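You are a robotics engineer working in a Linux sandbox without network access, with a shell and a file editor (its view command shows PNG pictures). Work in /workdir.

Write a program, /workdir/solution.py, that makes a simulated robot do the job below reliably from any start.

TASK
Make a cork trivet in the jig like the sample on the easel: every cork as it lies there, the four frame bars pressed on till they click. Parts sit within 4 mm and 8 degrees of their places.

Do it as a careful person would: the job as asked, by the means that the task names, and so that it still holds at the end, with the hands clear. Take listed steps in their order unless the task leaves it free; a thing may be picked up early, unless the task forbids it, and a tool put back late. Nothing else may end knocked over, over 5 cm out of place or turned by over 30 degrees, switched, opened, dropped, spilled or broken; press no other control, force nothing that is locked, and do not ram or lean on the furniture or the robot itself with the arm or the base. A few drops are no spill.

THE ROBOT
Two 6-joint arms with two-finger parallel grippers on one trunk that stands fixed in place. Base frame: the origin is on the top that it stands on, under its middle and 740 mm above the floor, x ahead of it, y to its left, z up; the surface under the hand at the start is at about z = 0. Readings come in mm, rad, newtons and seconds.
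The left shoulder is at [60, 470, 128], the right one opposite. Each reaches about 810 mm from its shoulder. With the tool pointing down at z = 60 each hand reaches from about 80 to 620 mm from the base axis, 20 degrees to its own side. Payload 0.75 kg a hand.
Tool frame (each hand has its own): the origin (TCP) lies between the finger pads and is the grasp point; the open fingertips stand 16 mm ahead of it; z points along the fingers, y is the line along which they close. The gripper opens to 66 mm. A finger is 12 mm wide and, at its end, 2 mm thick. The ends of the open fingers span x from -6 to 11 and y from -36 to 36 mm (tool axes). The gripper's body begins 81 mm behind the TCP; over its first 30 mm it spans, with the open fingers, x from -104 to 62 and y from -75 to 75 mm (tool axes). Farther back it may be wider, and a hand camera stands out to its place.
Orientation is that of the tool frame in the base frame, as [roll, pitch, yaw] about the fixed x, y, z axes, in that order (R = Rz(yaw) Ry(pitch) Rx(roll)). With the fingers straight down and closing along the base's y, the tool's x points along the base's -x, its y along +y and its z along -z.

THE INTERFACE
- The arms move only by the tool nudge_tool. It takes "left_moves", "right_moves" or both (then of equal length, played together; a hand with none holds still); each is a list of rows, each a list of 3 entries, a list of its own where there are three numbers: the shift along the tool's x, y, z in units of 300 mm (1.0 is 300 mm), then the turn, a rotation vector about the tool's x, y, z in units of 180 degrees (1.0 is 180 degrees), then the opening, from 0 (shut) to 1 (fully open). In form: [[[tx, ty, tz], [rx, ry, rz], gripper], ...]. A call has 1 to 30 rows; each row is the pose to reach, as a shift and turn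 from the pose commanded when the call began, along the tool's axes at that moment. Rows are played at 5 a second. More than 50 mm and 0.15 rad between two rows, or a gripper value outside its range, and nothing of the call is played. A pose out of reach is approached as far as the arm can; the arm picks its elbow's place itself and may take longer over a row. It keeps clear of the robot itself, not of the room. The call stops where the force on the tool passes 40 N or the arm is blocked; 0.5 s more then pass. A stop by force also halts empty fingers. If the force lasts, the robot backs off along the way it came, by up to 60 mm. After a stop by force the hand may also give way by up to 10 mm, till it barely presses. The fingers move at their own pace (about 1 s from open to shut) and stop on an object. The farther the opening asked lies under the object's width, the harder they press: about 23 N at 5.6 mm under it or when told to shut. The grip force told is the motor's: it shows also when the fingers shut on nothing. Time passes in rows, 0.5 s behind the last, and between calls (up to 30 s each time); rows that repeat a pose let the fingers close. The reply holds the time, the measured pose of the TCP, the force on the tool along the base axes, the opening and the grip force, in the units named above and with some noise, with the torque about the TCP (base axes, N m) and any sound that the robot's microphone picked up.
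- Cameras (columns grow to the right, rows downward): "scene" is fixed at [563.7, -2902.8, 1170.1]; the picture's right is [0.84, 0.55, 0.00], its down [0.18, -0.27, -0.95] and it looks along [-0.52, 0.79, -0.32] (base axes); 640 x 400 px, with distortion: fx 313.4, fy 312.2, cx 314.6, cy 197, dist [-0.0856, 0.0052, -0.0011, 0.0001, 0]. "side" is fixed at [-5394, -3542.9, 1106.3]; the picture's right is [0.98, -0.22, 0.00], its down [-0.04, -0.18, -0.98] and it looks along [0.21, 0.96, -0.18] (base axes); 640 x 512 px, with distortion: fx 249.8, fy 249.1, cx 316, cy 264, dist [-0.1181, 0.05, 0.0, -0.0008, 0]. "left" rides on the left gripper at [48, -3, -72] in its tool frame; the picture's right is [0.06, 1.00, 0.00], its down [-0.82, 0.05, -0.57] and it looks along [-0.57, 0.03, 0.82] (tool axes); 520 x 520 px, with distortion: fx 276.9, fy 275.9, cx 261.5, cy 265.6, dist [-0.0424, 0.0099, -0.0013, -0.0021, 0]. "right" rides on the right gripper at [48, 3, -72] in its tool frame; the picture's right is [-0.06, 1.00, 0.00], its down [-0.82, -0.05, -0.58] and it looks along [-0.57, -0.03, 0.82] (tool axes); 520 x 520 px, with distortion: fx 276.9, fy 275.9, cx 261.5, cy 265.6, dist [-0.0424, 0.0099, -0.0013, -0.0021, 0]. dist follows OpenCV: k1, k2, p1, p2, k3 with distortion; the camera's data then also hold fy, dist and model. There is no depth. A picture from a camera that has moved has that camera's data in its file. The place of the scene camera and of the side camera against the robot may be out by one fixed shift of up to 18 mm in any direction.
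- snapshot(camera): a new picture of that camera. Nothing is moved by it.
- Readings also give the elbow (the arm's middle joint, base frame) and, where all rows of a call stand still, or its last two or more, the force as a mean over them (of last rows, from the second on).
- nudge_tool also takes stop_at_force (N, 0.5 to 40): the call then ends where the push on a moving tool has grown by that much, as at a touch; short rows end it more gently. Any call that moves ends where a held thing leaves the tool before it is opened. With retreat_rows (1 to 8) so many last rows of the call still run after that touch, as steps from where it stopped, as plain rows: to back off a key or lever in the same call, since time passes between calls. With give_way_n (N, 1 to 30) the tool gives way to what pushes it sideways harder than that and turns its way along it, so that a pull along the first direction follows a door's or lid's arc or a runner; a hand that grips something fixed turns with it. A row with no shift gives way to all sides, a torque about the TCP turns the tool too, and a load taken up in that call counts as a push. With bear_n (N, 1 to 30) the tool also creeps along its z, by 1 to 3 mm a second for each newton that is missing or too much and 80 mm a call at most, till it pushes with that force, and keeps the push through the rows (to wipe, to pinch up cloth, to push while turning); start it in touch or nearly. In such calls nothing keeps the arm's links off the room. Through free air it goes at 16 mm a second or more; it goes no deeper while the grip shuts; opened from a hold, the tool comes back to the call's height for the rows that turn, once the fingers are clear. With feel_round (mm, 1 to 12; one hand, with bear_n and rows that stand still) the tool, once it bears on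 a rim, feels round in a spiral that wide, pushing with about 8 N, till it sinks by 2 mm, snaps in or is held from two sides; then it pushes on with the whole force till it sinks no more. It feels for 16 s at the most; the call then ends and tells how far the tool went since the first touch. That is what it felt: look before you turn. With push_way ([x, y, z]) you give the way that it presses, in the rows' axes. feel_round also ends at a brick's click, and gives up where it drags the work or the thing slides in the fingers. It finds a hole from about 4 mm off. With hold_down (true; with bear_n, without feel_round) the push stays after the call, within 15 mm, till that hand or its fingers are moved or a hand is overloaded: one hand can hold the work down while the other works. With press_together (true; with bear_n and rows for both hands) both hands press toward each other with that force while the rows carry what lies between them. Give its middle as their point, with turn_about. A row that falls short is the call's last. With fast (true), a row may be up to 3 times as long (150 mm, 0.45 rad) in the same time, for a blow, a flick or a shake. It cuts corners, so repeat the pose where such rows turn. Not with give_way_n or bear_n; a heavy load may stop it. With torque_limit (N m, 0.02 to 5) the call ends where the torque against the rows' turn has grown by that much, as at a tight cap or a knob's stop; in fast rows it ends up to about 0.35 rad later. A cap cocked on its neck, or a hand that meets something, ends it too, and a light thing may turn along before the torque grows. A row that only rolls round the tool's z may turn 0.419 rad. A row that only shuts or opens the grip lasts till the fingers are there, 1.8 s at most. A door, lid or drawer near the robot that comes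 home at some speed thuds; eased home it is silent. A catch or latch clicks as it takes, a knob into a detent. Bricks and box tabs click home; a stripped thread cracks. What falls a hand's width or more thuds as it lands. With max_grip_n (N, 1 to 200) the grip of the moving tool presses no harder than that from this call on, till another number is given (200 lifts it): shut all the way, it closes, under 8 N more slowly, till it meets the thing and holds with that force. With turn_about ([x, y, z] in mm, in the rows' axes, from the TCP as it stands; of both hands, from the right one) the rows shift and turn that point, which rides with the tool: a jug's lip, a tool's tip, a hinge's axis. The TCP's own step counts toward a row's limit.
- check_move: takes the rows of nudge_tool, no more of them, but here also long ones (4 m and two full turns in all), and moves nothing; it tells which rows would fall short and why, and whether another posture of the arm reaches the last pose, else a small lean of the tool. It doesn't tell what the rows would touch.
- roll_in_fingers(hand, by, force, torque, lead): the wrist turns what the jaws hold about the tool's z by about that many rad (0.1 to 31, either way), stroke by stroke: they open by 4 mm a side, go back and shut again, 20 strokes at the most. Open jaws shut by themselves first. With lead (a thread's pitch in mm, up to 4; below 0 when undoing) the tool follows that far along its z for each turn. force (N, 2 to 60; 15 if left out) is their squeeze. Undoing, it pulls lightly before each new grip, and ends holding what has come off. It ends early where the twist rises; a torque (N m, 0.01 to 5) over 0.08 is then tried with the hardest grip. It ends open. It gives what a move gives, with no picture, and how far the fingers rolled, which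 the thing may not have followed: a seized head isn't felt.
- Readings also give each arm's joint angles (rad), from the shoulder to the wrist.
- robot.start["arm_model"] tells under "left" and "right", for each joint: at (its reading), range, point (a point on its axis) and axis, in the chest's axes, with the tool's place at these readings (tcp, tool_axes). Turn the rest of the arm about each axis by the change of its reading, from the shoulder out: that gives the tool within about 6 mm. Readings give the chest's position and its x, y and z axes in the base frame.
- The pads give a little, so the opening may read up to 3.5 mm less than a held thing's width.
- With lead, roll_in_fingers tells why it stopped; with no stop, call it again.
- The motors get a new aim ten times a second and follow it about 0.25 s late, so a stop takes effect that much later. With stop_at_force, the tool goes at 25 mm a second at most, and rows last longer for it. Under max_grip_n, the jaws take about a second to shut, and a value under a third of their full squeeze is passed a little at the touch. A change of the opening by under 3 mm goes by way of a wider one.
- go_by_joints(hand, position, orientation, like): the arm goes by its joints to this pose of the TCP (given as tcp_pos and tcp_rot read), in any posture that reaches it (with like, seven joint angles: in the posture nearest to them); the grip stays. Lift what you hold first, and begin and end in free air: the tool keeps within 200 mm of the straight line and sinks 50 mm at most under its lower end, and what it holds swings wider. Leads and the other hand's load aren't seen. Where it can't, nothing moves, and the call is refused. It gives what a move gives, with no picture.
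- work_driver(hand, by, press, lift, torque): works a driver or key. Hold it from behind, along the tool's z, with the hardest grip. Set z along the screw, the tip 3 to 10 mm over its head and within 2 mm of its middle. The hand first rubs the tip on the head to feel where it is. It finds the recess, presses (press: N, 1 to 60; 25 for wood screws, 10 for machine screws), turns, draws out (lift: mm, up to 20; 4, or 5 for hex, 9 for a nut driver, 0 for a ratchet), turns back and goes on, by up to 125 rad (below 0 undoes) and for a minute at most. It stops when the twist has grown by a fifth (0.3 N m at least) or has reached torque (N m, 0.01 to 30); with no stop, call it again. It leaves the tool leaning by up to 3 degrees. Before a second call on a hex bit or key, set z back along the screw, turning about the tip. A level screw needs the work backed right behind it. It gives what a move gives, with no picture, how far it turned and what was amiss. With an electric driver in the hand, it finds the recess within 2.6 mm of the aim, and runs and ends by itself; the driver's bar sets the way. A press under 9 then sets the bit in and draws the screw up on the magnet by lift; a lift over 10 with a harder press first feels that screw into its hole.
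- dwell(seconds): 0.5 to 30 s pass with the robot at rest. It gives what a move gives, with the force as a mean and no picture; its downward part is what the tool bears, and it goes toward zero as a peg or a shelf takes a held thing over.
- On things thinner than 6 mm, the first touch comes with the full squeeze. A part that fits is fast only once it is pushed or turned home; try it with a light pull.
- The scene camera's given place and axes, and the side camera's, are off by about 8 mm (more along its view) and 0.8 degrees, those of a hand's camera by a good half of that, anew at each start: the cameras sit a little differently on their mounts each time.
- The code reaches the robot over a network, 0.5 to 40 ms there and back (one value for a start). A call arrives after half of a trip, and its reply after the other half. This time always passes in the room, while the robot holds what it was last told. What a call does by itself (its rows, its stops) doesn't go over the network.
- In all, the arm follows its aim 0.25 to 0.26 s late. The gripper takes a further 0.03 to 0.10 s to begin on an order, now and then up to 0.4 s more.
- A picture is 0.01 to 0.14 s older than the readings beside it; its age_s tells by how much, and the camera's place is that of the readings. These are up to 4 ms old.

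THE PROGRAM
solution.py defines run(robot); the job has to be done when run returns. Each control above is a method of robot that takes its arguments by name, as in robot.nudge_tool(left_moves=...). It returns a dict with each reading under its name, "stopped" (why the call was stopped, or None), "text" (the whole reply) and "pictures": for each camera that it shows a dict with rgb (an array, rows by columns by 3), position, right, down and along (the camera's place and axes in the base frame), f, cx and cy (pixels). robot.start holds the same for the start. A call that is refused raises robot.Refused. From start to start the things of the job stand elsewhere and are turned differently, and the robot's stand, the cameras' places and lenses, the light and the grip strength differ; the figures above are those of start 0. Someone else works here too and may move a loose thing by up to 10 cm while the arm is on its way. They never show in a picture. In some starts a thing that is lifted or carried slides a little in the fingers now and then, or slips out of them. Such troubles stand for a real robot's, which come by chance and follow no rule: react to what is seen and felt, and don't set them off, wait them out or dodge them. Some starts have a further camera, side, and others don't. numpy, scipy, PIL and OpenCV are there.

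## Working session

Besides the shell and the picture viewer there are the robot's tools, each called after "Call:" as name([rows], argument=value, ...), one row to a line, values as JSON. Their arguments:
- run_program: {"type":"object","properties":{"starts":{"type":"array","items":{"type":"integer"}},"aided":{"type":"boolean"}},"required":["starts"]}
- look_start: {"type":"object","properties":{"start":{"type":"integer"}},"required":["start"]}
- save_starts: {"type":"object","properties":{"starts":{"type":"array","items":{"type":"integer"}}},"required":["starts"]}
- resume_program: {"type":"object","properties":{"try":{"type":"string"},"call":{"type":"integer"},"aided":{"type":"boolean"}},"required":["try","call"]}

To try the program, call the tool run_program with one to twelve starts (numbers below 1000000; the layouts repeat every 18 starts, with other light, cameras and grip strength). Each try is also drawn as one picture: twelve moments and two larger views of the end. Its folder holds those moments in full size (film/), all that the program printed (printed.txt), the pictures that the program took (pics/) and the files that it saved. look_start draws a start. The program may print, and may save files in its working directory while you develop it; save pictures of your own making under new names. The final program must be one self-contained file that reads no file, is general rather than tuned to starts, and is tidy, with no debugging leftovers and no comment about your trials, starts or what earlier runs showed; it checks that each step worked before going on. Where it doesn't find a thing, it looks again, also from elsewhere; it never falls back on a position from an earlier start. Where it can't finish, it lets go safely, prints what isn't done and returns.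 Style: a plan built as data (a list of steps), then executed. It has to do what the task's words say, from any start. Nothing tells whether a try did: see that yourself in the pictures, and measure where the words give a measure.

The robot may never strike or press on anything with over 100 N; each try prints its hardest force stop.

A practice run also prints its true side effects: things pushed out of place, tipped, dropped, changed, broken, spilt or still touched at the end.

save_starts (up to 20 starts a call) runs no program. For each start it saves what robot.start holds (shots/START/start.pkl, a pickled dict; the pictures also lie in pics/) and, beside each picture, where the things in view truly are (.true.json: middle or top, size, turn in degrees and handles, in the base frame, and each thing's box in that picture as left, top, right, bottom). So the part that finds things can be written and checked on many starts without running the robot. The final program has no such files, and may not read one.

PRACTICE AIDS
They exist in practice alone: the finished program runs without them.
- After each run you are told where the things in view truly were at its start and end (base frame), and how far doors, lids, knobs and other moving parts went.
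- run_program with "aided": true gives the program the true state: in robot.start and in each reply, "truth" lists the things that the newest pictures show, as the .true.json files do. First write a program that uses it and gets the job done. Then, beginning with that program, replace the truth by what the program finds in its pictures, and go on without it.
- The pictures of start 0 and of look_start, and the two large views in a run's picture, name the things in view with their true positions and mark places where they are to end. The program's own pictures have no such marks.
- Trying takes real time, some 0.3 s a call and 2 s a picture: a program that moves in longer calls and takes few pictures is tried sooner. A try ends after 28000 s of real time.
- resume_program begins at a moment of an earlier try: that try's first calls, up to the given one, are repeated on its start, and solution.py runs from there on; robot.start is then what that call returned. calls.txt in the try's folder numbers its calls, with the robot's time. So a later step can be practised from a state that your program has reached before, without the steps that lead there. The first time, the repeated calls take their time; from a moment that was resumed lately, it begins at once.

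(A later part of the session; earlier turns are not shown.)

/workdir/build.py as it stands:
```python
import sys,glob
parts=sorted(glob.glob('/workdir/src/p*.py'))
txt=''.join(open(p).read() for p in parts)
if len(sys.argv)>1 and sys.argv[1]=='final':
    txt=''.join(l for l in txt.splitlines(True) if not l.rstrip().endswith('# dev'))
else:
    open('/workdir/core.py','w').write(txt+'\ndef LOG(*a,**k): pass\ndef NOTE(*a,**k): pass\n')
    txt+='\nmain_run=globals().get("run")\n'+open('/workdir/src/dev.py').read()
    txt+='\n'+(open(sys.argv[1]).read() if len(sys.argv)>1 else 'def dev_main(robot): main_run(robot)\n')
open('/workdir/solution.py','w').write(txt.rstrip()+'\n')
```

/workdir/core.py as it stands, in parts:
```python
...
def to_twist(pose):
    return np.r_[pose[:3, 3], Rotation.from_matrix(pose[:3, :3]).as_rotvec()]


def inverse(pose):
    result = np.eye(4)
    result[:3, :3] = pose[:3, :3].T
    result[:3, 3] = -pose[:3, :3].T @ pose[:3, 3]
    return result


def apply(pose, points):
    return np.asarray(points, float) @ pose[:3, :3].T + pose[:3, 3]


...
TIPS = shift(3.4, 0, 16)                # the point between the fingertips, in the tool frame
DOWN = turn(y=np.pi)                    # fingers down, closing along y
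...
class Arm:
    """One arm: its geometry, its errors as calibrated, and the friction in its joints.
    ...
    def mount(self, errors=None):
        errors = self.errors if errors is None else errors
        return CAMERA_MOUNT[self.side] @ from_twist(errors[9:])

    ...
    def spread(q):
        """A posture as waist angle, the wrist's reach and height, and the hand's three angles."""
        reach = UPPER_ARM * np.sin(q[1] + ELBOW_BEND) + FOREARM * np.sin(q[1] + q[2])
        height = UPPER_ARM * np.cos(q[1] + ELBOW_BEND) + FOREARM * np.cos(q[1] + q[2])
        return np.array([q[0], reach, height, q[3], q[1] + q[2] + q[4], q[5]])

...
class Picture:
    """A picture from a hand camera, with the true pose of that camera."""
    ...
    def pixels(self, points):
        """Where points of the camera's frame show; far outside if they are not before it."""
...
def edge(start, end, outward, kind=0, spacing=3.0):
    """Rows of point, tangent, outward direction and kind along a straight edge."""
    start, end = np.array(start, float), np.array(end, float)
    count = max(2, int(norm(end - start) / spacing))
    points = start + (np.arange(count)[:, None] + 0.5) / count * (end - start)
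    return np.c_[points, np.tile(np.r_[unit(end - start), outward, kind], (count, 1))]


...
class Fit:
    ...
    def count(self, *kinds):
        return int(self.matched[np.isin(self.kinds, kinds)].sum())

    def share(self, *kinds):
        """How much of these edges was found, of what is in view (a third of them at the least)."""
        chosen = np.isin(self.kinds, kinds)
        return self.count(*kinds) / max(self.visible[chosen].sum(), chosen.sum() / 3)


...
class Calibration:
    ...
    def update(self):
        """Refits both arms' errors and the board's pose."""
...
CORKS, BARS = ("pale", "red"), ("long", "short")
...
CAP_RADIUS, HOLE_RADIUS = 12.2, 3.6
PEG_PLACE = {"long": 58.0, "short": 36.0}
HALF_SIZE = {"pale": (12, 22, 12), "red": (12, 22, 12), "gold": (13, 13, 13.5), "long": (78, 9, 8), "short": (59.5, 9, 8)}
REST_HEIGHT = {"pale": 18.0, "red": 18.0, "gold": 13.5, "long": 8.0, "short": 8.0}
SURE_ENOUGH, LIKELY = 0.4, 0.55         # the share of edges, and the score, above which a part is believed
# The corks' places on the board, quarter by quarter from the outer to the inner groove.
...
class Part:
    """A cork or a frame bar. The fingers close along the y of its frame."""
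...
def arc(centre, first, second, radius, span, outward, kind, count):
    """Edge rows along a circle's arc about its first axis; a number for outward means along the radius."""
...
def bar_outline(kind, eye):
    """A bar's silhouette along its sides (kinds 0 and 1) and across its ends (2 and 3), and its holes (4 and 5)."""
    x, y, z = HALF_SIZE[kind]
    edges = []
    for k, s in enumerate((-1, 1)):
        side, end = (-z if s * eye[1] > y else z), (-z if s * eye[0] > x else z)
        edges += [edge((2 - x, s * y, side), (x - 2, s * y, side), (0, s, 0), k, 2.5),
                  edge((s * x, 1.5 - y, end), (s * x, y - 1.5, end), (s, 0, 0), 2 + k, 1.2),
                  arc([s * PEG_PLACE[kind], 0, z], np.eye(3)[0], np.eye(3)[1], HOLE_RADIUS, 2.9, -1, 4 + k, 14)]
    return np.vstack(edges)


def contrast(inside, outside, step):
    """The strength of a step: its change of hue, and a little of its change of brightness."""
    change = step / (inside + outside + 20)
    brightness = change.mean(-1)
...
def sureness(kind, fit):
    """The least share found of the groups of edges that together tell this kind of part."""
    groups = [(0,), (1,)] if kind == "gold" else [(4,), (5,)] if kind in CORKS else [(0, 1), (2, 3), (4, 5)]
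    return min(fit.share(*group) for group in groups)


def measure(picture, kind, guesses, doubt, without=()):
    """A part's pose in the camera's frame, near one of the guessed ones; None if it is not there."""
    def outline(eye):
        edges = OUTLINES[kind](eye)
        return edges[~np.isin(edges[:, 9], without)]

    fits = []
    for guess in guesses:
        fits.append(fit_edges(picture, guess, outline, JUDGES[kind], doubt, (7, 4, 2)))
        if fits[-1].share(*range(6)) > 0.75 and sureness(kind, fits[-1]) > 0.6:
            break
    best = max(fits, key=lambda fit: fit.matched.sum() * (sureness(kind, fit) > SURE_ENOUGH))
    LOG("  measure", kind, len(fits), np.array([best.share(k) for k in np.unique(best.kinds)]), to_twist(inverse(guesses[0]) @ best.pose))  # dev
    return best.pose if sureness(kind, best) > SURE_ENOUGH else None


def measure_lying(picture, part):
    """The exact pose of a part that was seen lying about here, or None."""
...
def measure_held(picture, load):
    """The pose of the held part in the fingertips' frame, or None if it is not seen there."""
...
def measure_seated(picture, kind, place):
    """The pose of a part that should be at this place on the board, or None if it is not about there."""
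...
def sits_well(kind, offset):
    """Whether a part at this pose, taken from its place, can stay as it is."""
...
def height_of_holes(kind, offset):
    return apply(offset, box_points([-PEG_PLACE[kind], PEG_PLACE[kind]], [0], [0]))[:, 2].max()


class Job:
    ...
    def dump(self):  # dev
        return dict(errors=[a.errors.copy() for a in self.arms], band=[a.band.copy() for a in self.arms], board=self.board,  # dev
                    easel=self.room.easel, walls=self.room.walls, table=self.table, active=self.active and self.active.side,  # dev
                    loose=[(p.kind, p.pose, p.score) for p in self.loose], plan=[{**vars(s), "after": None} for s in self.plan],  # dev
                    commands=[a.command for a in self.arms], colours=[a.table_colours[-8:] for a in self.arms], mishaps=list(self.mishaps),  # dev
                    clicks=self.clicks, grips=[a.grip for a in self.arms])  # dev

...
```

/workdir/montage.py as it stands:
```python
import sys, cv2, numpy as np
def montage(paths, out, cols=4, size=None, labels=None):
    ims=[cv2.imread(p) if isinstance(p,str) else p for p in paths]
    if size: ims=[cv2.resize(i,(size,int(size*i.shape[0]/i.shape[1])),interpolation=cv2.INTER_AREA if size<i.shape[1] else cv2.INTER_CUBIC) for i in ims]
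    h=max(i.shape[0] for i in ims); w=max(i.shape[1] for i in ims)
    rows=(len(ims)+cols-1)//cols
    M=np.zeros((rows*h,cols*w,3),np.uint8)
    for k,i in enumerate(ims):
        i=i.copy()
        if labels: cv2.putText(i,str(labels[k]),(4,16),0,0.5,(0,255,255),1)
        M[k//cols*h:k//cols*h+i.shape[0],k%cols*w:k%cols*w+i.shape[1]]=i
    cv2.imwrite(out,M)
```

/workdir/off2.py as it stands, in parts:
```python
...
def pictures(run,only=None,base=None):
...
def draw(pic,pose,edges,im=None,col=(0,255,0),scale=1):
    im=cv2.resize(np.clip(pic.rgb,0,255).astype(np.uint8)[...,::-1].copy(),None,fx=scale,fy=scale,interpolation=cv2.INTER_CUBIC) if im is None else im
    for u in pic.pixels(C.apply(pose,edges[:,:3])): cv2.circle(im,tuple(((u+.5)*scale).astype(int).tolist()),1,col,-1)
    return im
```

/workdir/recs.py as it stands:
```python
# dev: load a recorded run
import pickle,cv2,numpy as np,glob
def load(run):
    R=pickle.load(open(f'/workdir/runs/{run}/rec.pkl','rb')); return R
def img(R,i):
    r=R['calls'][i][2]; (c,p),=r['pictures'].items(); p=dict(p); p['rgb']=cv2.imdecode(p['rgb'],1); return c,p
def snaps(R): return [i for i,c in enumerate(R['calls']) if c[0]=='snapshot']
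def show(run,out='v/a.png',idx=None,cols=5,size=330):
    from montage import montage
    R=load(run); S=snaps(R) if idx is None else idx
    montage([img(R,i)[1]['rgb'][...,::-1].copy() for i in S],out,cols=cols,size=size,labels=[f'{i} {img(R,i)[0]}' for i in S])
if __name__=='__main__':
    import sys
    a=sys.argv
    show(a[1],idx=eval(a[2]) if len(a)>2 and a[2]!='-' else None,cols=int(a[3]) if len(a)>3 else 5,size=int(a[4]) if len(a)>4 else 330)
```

View /workdir/v/a.png

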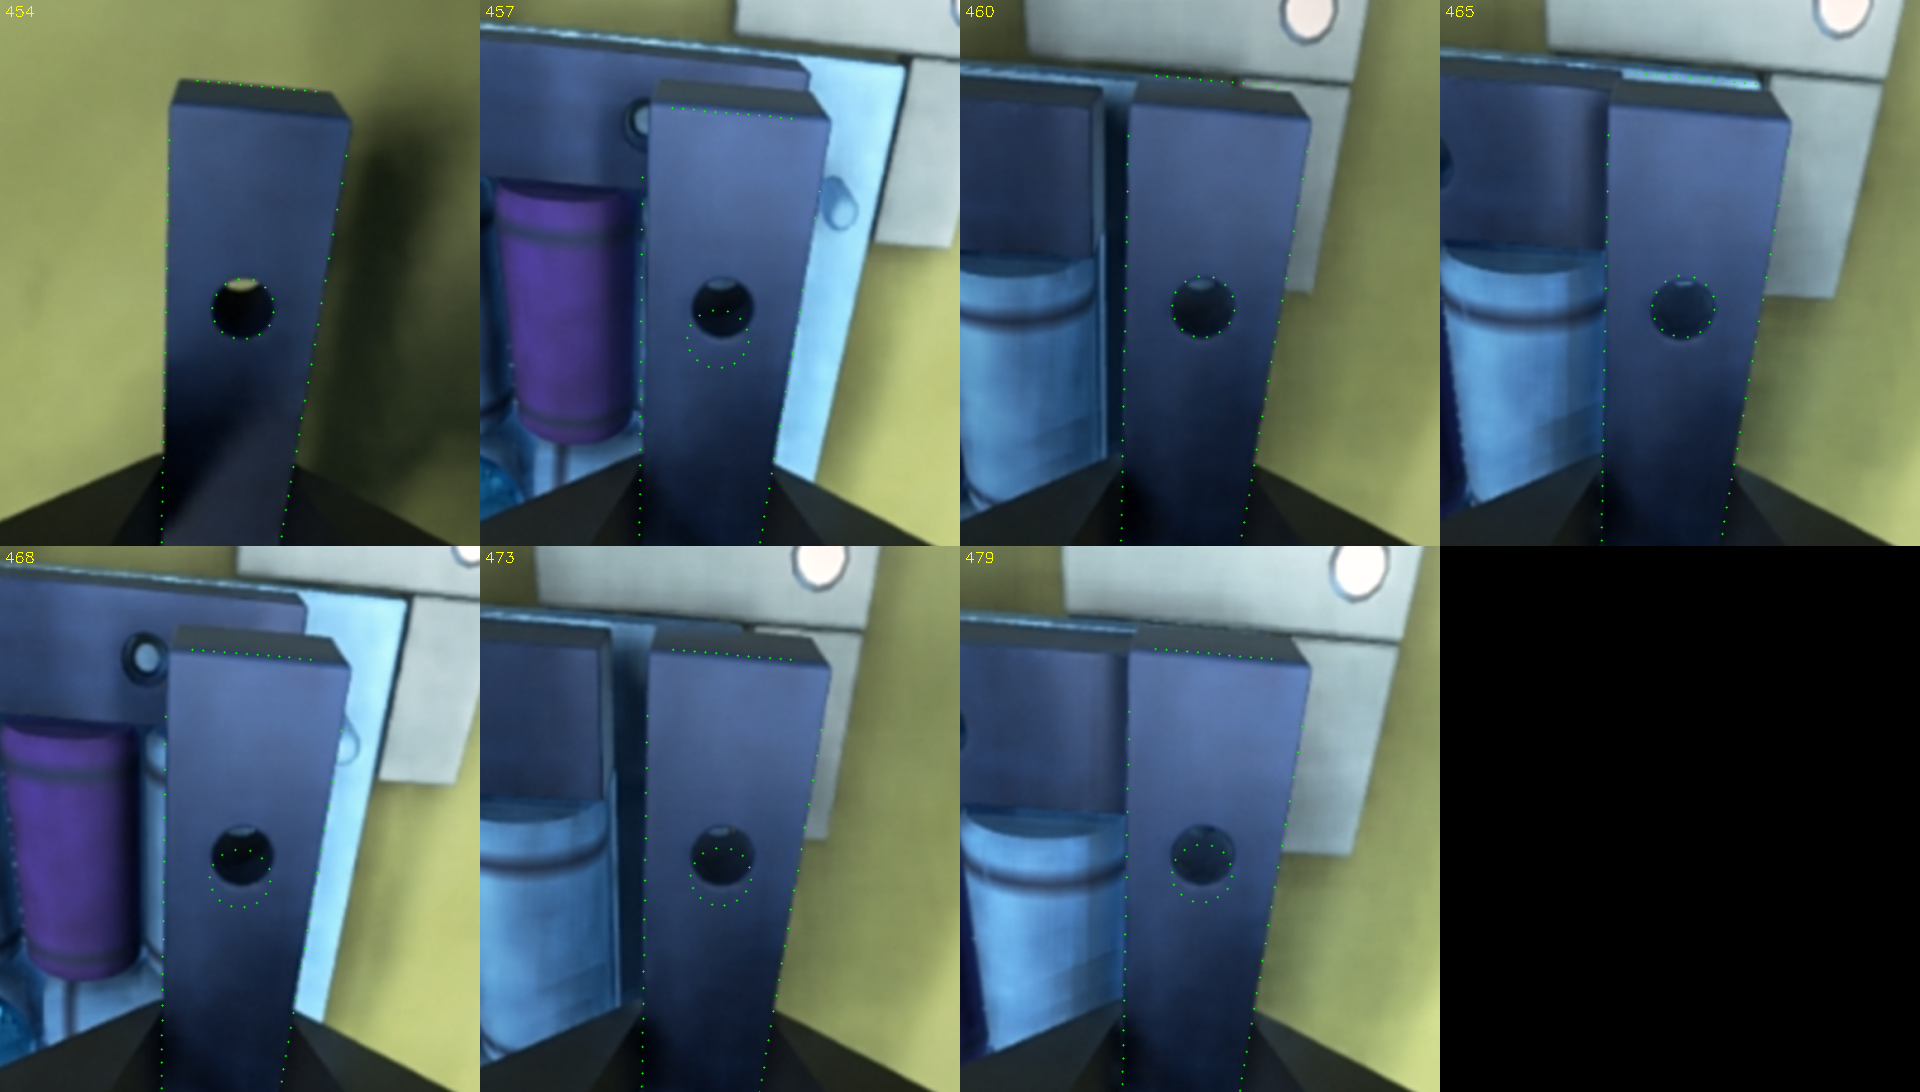

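```bash
cd /workdir && cat > u3.py <<'E'
# dev: collect bar pictures of runs into a compact pickle
import sys,glob,pickle
from off2 import *
out=[]
for d in sorted(sum([glob.glob(f'runs/{p}*') for p in sys.argv[2:]],[])):
    try: R=load(d[5:])
    except Exception: continue
    idx=[n['call'] for n in R['notes'] if n.get('kind') in ('long','short') and n['call']<640]
    R,arms,P=pictures(d[5:],only=set(idx))
    for n in R['notes']:
        if n.get('kind') in ('long','short') and n['call'] in P:
            p=P[n['call']]
            out.append(dict(run=d[5:],note=n,side=p.arm.side,rgb=cv2.imencode('.png',np.clip(p.rgb*0.8,0,255).round().astype(np.uint8))[1],truth=p.truth,
                            attrs={k:getattr(p,k) for k in('opening','focal','middle','distortion','q','brightness')},start=R['start']))
pickle.dump(out,open(sys.argv[1],'wb')); print(len(out))
E
python u3.py bars.pkl 020 021
cat > u4.py <<'E'
# dev: regression of bar measurements
import sys,pickle,cv2,numpy as np,core
from core import *
np.set_printoptions(precision=1,suppress=True,linewidth=200)
class Fake: Refused=Exception
def pic_of(e):
    rb=Fake(); rb.start=e['start']; a=Arm(rb,e['side']); a.errors=e['note']['errors']
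    p=Picture.__new__(Picture); p.__dict__.update(e['attrs']); p.arm=a; p.rgb=cv2.imdecode(e['rgb'],1).astype(np.float32)/0.8; p.measured_pose=None
    return p
last=[None]
def LOG(*a): last[0]=a
core.LOG=LOG
if __name__=='__main__':
  E=pickle.load(open('bars.pkl','rb')); mode=sys.argv[1]; prev=None; line=''; bad=0; tot=0; spread=[]; seq=[]
  for e in E:
    n=e['note']
    if n['tag']=='near' and seq:
        s=np.array(seq); d=np.abs(s-np.median(s,0)).max(0); spread.append(d)
        if d.max()>0.7 or '?' in line or 'None' in line: print(line)
        seq=[]
    if n['tag']=='near': prev=None; line=f"{e['run']} {n['call']} {n['kind']}:"
    if n['tag']=='held' and mode=='held':
        p=pic_of(e); pose=measure_held(p,Part(n['kind'],n['guess'] if prev is None else prev)); tot+=1
        if pose is None: line+=' None'; bad+=1; continue
        prev=pose; h=apply(pose,[[-PEG_PLACE[n['kind']],0,-8],[PEG_PLACE[n['kind']],0,-8]]); sh=last[0][3]
        seq.append(h[:,:2].ravel()); line+=f" {h[0,0]:.1f}/{h[1,1]:.1f}"+('?' if sh[-2:].min()<0.5 else '')
    if n['tag'] in('near','hover') and mode=='lying':
        p=pic_of(e); pose=measure_lying(p,Part(n['kind'],n['guess'])); tot+=1
        if pose is None or last[0][3][-2:].min()<0.5: print(e['run'],n['call'],n['tag'],pose is not None,*last[0][2:]); bad+=1
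    if n['tag']=='seated' and mode=='seated':
        p=pic_of(e); pose=measure_seated(p,n['kind'],n['guess']); tot+=1
        o=None if pose is None else inverse(n['guess'])@pose
        if o is None or not sits_well(n['kind'],o) or height_of_holes(n['kind'],o)>3.5: print(e['run'],n['call'],n['kind'],*last[0][2:4],None if o is None else (o[:3,3],round(height_of_holes(n['kind'],o),1))); bad+=1
  print(tot,bad,np.mean(spread,0) if spread else '')
E
python u4.py held; python u4.py lying; python u4.py seated
```

```text
347
020_start0 325 short: 5.9/0.2? 6.0/0.2? 7.7/0.1 7.8/0.1
020_start0 503 long: 28.4/-0.3 23.4/0.1? 23.4/0.2? 23.4/0.4? 23.4/0.4? 23.3/0.4? 23.3/0.5? 28.5/0.2
020_start1 346 short: -3.6/-0.3? -4.6/0.0?
020_start1 363 short: 4.9/0.2? 8.4/-0.0 8.4/-0.0 8.5/-0.0 8.4/-0.0 8.3/-0.1
020_start1 428 long: 29.1/0.6? 29.1/0.6? 29.1/0.5 28.6/0.0? 28.6/0.1? 28.6/0.2?
020_start1 496 long: 28.4/0.2? 28.4/0.1? 28.4/0.1? 28.4/0.0?
020_start10 332 short: 4.5/-0.3? 7.4/-0.1 7.4/-0.0 7.4/0.1
020_start10 358 short: 3.2/-0.1? 6.0/0.1 6.3/0.1 6.0/0.0
020_start10 388 long: 29.8/0.1 24.4/0.3? 24.4/0.2? 24.2/0.2?
020_start10 413 long: 23.1/1.1? 22.5/0.7 22.6/0.1 23.0/0.1 23.0/0.0 23.2/-0.0
020_start12 378 long: 29.5/-0.2 28.8/-0.1? 28.8/-0.1? 28.9/0.1 29.0/0.0 29.2/0.1 29.1/0.0
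020_start12 422 long: -28.5/-0.6? -28.6/-0.6? -28.6/-0.6? None -27.6/-0.1? -27.4/0.0?
020_start4 405 long: 28.6/-0.7? 28.7/-0.6? 28.7/-0.5? 28.7/-0.4?
020_start4 432 long: 29.1/0.5? 29.0/0.5? 29.0/0.5? 29.0/0.5? 29.0/0.4? 29.0/0.4?
020_start9 407 short: 6.0/0.5? 8.5/0.4 8.5/0.3 8.4/0.2 8.4/0.2 8.3/0.0
021_start11 406 long: 24.8/0.1? 25.0/0.3? 24.9/0.3 30.0/0.1 29.8/0.0 30.8/-0.3
021_start14 375 short: 5.2/-0.8? 6.8/-0.7 6.9/-0.6 6.9/-0.5
021_start14 450 long: 31.0/-0.2 28.4/-0.1? 31.5/-0.3 31.7/-0.3 28.8/-0.2? 28.8/-0.2? 31.1/-0.5
174 1 [0.9 0.1 0.9 0.2]
020_start0 325 near True 1 [1.  1.  1.  1.  0.2 1. ] [ 1.4  0.3 -0.8  0.   0.   0. ]
020_start0 349 hover True 1 [1.  0.7 1.  0.  1.  0. ] [-1.1 -3.3 -3.2 -0.   0.  -0. ]
020_start0 365 hover True 5 [1.  0.8 1.  0.  1.  0. ] [-3.  -5.5 -3.4 -0.   0.  -0. ]
020_start0 381 hover True 1 [1.  0.7 1.  0.  1.  0. ] [-2.8 -5.1 -3.3 -0.  -0.  -0. ]
020_start0 397 hover True 5 [1.  0.9 1.  0.  1.  0. ] [-3.2 -5.5 -3.3 -0.   0.  -0. ]
020_start0 404 hover True 1 [1.  0.5 1.  0.  1.  0. ] [ 0.5 -1.  -3.2 -0.  -0.  -0. ]
020_start0 410 hover True 1 [1.  0.5 1.  0.  1.  0. ] [ 0.4 -1.  -3.  -0.   0.  -0. ]
020_start0 416 hover True 1 [1.  0.3 1.  0.  1.  0. ] [ 0.5 -1.  -2.7 -0.  -0.  -0. ]
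020_start0 422 hover True 1 [1.  0.6 1.  0.  1.  0. ] [ 0.4 -1.2 -3.1 -0.   0.  -0. ]
020_start0 429 hover True 1 [1.  0.4 1.  0.  1.  0. ] [ 1.4 -0.6 -3.1 -0.   0.  -0. ]
020_start0 435 hover True 1 [1.  0.3 1.  0.  1.  0. ] [ 2.  -0.4 -2.7 -0.  -0.  -0. ]
020_start0 441 hover True 1 [1.  0.4 1.  0.  1.  0. ] [ 1.7 -0.5 -2.9 -0.   0.  -0. ]
020_start0 447 hover True 1 [1.  0.5 1.  0.  1.  0. ] [ 1.4 -0.7 -2.9 -0.   0.  -0. ]
020_start0 454 hover True 1 [1.  0.6 1.  0.  1.  0. ] [ 0.5 -1.  -3.  -0.   0.  -0. ]
020_start0 460 hover True 1 [1.  0.3 1.  0.  1.  0. ] [ 0.5 -1.1 -2.6 -0.  -0.  -0. ]
020_start0 466 hover True 1 [1.  0.6 1.  0.  1.  0. ] [ 0.6 -0.9 -3.1 -0.   0.  -0. ]
020_start0 472 hover True 1 [1.  0.6 1.  0.  1.  0. ] [ 0.5 -0.9 -3.1 -0.   0.  -0. ]
020_start0 479 hover True 1 [1.  0.3 1.  0.  1.  0. ] [ 1.4 -0.4 -2.6 -0.   0.  -0. ]
020_start0 485 hover True 1 [1.  0.6 1.  0.  1.  0. ] [ 1.2 -0.5 -3.2 -0.   0.  -0. ]
020_start0 491 hover True 1 [1.  0.4 1.  0.  1.  0. ] [ 1.4 -0.5 -3.1 -0.   0.  -0. ]
020_start0 497 hover True 1 [1.  0.4 1.  0.  1.  0. ] [ 1.6 -0.4 -3.1 -0.  -0.  -0. ]
020_start1 343 hover True 1 [1. 1. 0. 1. 0. 1.] [-0.2 -0.3 -2.5  0.   0.   0. ]
020_start1 346 near True 1 [1.  1.  0.  1.  0.  0.9] [-0.3  0.1  0.1  0.   0.  -0. ]
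020_start1 361 hover True 1 [1.  1.  1.  1.  0.2 1. ] [ 1.9  1.2 -2.3  0.   0.  -0. ]
020_start1 363 near True 1 [1.  1.  1.  1.  0.3 1. ] [-0.1  0.1  0.3  0.   0.  -0. ]
020_start1 426 hover True 1 [1.  1.  1.  1.  1.  0.4] [-0.9  1.2 -0.4  0.   0.   0. ]
020_start1 428 near True 5 [1.  1.  1.  1.  1.  0.1] [-0.7  0.1  0.2 -0.  -0.   0. ]
020_start1 494 hover True 1 [1.  1.  1.  1.  1.  0.2] [ 0.4 -1.1 -2.1 -0.  -0.   0. ]
020_start1 496 near True 1 [1.  1.  1.  1.  1.  0.3] [ 0.4 -0.1  0.5 -0.  -0.   0. ]
020_start10 332 near True 5 [1.  1.  1.  1.  0.1 0.9] [ 2.1 -0.2 -1.4 -0.   0.   0. ]
020_start12 348 near True 2 [1.  1.  1.  1.  0.3 1. ] [ 1.9 -0.  -1.8 -0.   0.   0. ]
020_start12 420 hover True 1 [1. 1. 1. 0. 1. 0.] [-0.6  0.3 -0.6 -0.  -0.  -0. ]
020_start12 422 near True 1 [1. 1. 1. 0. 1. 0.] [-0.4 -0.4 -0.4 -0.  -0.   0. ]
020_start4 403 hover True 1 [1.  1.  1.  1.  1.  0.4] [-0.1 -0.5 -3.6  0.  -0.   0. ]
020_start4 405 near True 1 [1.  1.  1.  1.  1.  0.3] [-0.4 -0.2 -0.1 -0.   0.   0. ]
020_start4 432 near True 2 [1.  1.  1.  1.  0.2 1. ] [ 1.9  0.2 -1.3  0.   0.  -0. ]
020_start9 404 hover True 1 [1.  1.  1.  0.9 1.  0.4] [-1.3  0.5 -2.1 -0.  -0.   0. ]
020_start9 407 near True 3 [1.  1.  1.  1.  1.  0.2] [-1.8 -0.  -1.5 -0.  -0.   0. ]
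021_start11 344 hover False 5 [0.  0.  0.  0.  0.2 0. ] [-0.3 -0.6 -0.   0.  -0.  -0. ]
021_start14 448 hover True 1 [1.  1.  1.  1.  1.  0.3] [-1.2  0.6  1.4 -0.  -0.  -0. ]
101 40 
020_start1 549 short 1 [0.4 0.  0.  0.  0.  0. ] None
020_start1 549 long 1 [0.5 1.  0.  0.  0.  0.6] None
020_start10 480 short 1 [0. 0. 0. 0. 0. 0.] None
020_start10 480 long 1 [0.1 1.  0.  0.  0.8 0. ] None
020_start12 484 short 1 [0. 0. 0. 0. 0. 0.] None
020_start12 484 long 1 [0.5 1.  0.  0.  0.  0.4] None
020_start4 494 short 1 [0.7 0.  0.  0.  0.  0. ] None
020_start4 494 long 1 [0.5 1.  0.  0.  0.  0.6] None
020_start9 560 short 1 [0. 0. 0. 0. 0. 0.] None
020_start9 560 long 1 [0.3 1.  0.  0.  0.  0.5] None
021_start11 495 short 1 [0.3 0.  0.  0.8 0.  0. ] None
021_start11 495 long 1 [0.2 1.  0.  0.  0.6 0.8] None
021_start14 484 long 1 [0.1 1.  1.  0.1 0.6 0. ] None
021_start14 486 long 1 [0.5 0.8 0.  1.  0.1 0.8] (array([ 0.2, -0.6,  5.7]), np.float64(7.4))
021_start3 493 short 1 [0. 0. 0. 0. 0. 0.] None
021_start3 493 long 1 [0.2 1.  0.  0.  0.  0.6] None
021_start3 493 long 1 [0.4 1.  1.  0.  0.2 0. ] None
021_start3 493 long 1 [0.3 1.  1.  0.  0.4 0. ] None
72 18 
```

```bash
cd /workdir && cat > ed.py <<'E'
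def sub(f,a,b):
    import glob
    f,=glob.glob(f'/workdir/src/{f}*.py')
    t=open(f).read(); assert t.count(a)==1,(f,a,t.count(a)); open(f,'w').write(t.replace(a,b))
E
python - <<'E'
from ed import sub
sub('p7','''    """A bar's silhouette along its sides (kinds 0 and 1) and across its ends (2 and 3), and its holes (4 and 5)."""
    x, y, z = HALF_SIZE[kind]
    edges = []
    for k, s in enumerate((-1, 1)):
        side, end = (-z if s * eye[1] > y else z), (-z if s * eye[0] > x else z)
        edges += [edge((2 - x, s * y, side), (x - 2, s * y, side), (0, s, 0), k, 2.5),
                  edge((s * x, 1.5 - y, end), (s * x, y - 1.5, end), (s, 0, 0), 2 + k, 1.2),
                  arc([s * PEG_PLACE[kind], 0, z], np.eye(3)[0], np.eye(3)[1], HOLE_RADIUS, 2.9, -1, 4 + k, 14)]
    return np.vstack(edges)
''','''    """A bar's silhouette along its sides (kinds 0 and 1) and across its ends (2 and 3), and its holes (4 and 5).

    An end that faces the eye is left out, as its upper and lower edge are easily mixed up.
    """
    x, y, z = HALF_SIZE[kind]
    edges = []
    for k, s in enumerate((-1, 1)):
        side = -z if s * eye[1] > y else z
        edges += [edge((2 - x, s * y, side), (x - 2, s * y, side), (0, s, 0), k, 2.5),
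                  arc([s * PEG_PLACE[kind], 0, z], np.eye(3)[0], np.eye(3)[1], HOLE_RADIUS, 3.0, -1, 4 + k, 24)]
        if s * eye[0] < x:
            edges.append(edge((s * x, 1.5 - y, z), (s * x, y - 1.5, z), (s, 0, 0), 2 + k, 1.2))
    return np.vstack(edges)
''')
sub('p7','''    """The least share found of the groups of edges that together tell this kind of part."""
    groups = [(0,), (1,)] if kind == "gold" else [(4,), (5,)] if kind in CORKS else [(0, 1), (2, 3), (4, 5)]
    return min(fit.share(*group) for group in groups)
''','''    """By how much the edges found exceed the least share that tells this kind of part."""
    if kind in BARS:
        return min(fit.share(0, 1) - 0.4, fit.share(4, 5) - 0.62)
    return min(fit.share(k) for k in ((4, 5) if kind in CORKS else (0, 1))) - 0.4
''')
sub('p7','''sureness(kind, fits[-1]) > 0.6:''','''sureness(kind, fits[-1]) > 0.2:''')
sub('p7','''(sureness(kind, fit) > SURE_ENOUGH))''','''(1 + 9 * (sureness(kind, fit) > 0)))''')
sub('p7','''sureness(kind, best) > SURE_ENOUGH else''','''sureness(kind, best) > 0 else''')
sub('p7','''np.array([best.share(k) for k in np.unique(best.kinds)])''','''np.array([best.share(k) if k in best.kinds else np.nan for k in range(6)])''')
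sub('p6','''SURE_ENOUGH, LIKELY = 0.4, 0.55         # the share of edges, and the score, above which a part is believed''','''LIKELY = 0.55                           # the score above which a part is believed''')
E
python build.py; python u4.py held; python u4.py lying | grep -v "020_start0 [34][0-9]* hover"; python u4.py seated
```

```text
020_start0 325 short: 6.9/0.2 7.3/0.3 8.2/0.2 7.3/0.1
020_start1 346 short: -3.6/-0.3? -4.6/0.0?
020_start1 363 short: 6.8/0.1 8.3/-0.0 8.2/-0.0 8.3/-0.0 8.1/-0.0 7.9/-0.0
020_start1 428 long: 30.3/0.6 30.5/0.5 30.3/0.5 31.0/-0.1 30.7/-0.1 30.7/-0.0
020_start10 413 long: 23.1/1.1? 22.5/0.7 22.7/0.1 23.0/0.0 23.0/0.0 23.2/-0.0
020_start12 322 short: 6.6/-0.1 6.7/-0.1 8.0/-0.2 6.6/-0.2
020_start12 378 long: 29.3/-0.2 29.4/-0.2 29.3/-0.1 29.3/0.0 29.0/0.0 29.3/0.0 29.6/0.0
020_start12 422 long: -28.6/-0.6? -28.5/-0.6? -28.6/-0.6? -27.8/-0.2? -27.6/-0.2? -27.4/-0.0?
021_start11 406 long: 29.4/-0.1 29.7/-0.1 29.7/-0.2 29.8/-0.1 29.8/-0.1 29.9/-0.2
174 0 [0.4 0.1 0.4 0.1]
020_start1 343 hover True 1 [1. 1. 0. 1. 0. 1.] [-0.2 -0.3 -2.5  0.   0.   0. ]
020_start1 346 near True 1 [1.  1.  0.  1.  0.  0.9] [-0.2  0.   0.1 -0.   0.  -0. ]
020_start12 420 hover True 1 [1. 1. 1. 0. 1. 0.] [-0.6  0.3 -0.6 -0.  -0.  -0. ]
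020_start12 422 near True 1 [1. 1. 1. 0. 1. 0.] [-0.5 -0.4 -0.5  0.  -0.   0. ]
020_start9 404 hover True 5 [1.  1.  1.  nan 1.  0.4] [-0.2  0.5 -1.2  0.   0.   0. ]
021_start11 344 hover False 5 [0.  0.1 nan 0.  0.2 0. ] [-0.  -0.4  0.   0.  -0.   0. ]
101 26 
020_start1 549 short 1 [0.4 0.  0.  0.  0.  0. ] None
020_start1 549 short 1 [0.4 1.  0.  1.  0.4 0.7] None
020_start1 549 long 1 [0.5 1.  0.  0.  0.  0.5] None
020_start10 480 short 1 [0.2 1.  1.  0.7 0.7 0.5] None
020_start10 480 short 1 [0. 0. 0. 0. 0. 0.] None
020_start10 480 long 1 [0.3 1.  0.  1.  0.9 0.1] None
020_start10 480 long 1 [0.3 1.  0.  1.  0.9 0.1] None
020_start12 484 short 1 [0. 0. 0. 0. 0. 0.] None
020_start12 484 long 1 [0.4 1.  0.  0.  0.  0.5] None
020_start12 484 long 1 [0.3 1.  1.  0.  0.2 0.9] None
020_start4 494 short 1 [0.7 0.  0.  0.  0.  0. ] None
020_start4 494 short 1 [0.2 1.  0.  1.  0.5 0.5] None
020_start9 560 short 1 [0. 0. 0. 0. 0. 0.] None
020_start9 560 long 1 [0.3 1.  0.  0.  0.  0.8] None
020_start9 560 long 1 [0.5 1.  1.  0.  0.8 0. ] None
021_start11 495 short 1 [0.2 1.  0.8 0.  0.6 0.4] None
021_start11 495 short 1 [0.3 0.  0.  0.8 0.  0. ] None
021_start14 484 long 1 [0.1 1.  nan 0.1 0.6 0. ] None
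021_start14 486 long 1 [0.5 0.9 0.  1.  0.1 1. ] None
021_start3 493 short 1 [0. 0. 0. 0. 0. 0.] None
021_start3 493 long 1 [0.2 1.  0.  0.  0.  0.5] None
021_start3 493 long 1 [0.3 1.  1.  0.  0.2 0. ] None
021_start3 493 long 1 [0.3 1.  1.  0.  0.2 0. ] None
72 23 
```

```bash
cd /workdir && cat > u5.py <<'E'
from u4 import *
from montage import montage
from off2 import draw
E=pickle.load(open('bars.pkl','rb')); ims=[]; labels=[]
for run,call in eval(sys.argv[1]):
  for e in E:
    n=e['note']
    if e['run']==run and (n['call']==call or (call<0 and -call<n['call']<-call+22 and n['tag']=='held')):
        p=pic_of(e); k=n['kind']
        if n['tag']=='held': pose=measure_held(p,Part(k,n['guess'])); cam=inverse(p.arm.mount())@TIPS@pose; print(to_twist(inverse(DOWN)@pose)*[1,1,1,100,100,100],last[0][2:4])
        else: pose=measure_seated(p,k,n['guess']); cam=inverse(p.pose)@(n['guess'] if pose is None else pose); print(last[0][2:4])
        im=draw(p,cam,bar_outline(k,inverse(cam)[:3,3]),scale=5)
        for s in(-1,1):
            u=p.pixels(apply(cam,[s*PEG_PLACE[k],0,8]))
            if 0<u.min() and u.max()<520: ims.append(cv2.getRectSubPix(im,(230,230),tuple((u*5).tolist()))); labels.append(f"{run[9:]} {n['call']}")
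montage(ims,'v/a.png',cols=8,labels=labels)
E
python u5.py "[('020_start12',-322),('020_start1',-363),('020_start10',480),('021_start11',495)]"
```

```text
[30.14 -0.03 -6.99  0.14 14.5  -0.09] (1, array([ 1.,  1., nan,  1.,  1.,  1.]))
[30.04 -0.   -6.93  0.03 14.62 -0.23] (1, array([1. , 0.9, nan, 1. , 1. , 1. ]))
[28.7  -0.21 -5.2  -0.64 16.01  0.13] (1, array([0.82, 1.  ,  nan, 1.  , 0.92, 1.  ]))
[30.21 -0.05 -7.12 -0.2  14.36 -0.17] (1, array([0.76, 1.  ,  nan, 1.  , 0.92, 1.  ]))
[29.14  0.09 -1.06 -0.1  -0.74  0.17] (1, array([ 1.,  1., nan,  1.,  1.,  1.]))
[28.29  0.04 -4.13  0.1   9.41 -0.08] (7, array([0.98, 0.97,  nan, 1.  , 1.  , 1.  ]))
[28.43  0.   -4.19 -0.13  9.52 -0.07] (1, array([0.98, 1.  ,  nan, 1.  , 1.  , 1.  ]))
[28.31  0.03 -4.11 -0.14  9.61 -0.09] (1, array([1.  , 0.95,  nan, 1.  , 1.  , 1.  ]))
[28.49  0.01 -4.29 -0.05  9.44 -0.07] (1, array([0.91, 1.  ,  nan, 1.  , 1.  , 1.  ]))
(1, array([0.17, 1.  , 1.  , 0.67, 0.67, 0.46]))
(1, array([0., 0., 0., 0., 0., 0.]))
(1, array([0.1 , 1.  , 0.  , 0.  , 0.71, 0.  ]))
(1, array([0.26, 0.97, 0.  , 1.  , 0.89, 0.12]))
(1, array([0.26, 0.97, 0.  , 1.  , 0.89, 0.12]))
(1, array([0.2 , 1.  , 0.83, 0.  , 0.62, 0.42]))
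(1, array([0.3, 0. , 0. , 0.8, 0. , 0. ]))
(1, array([0.18, 1.  , 0.  , 0.  , 0.58, 0.8 ]))
(1, array([0.41, 1.  , 0.  , 1.  , 1.  , 0.  ]))
(1, array([0.4, 1. , 0. , 1. , 1. , 0. ]))
```

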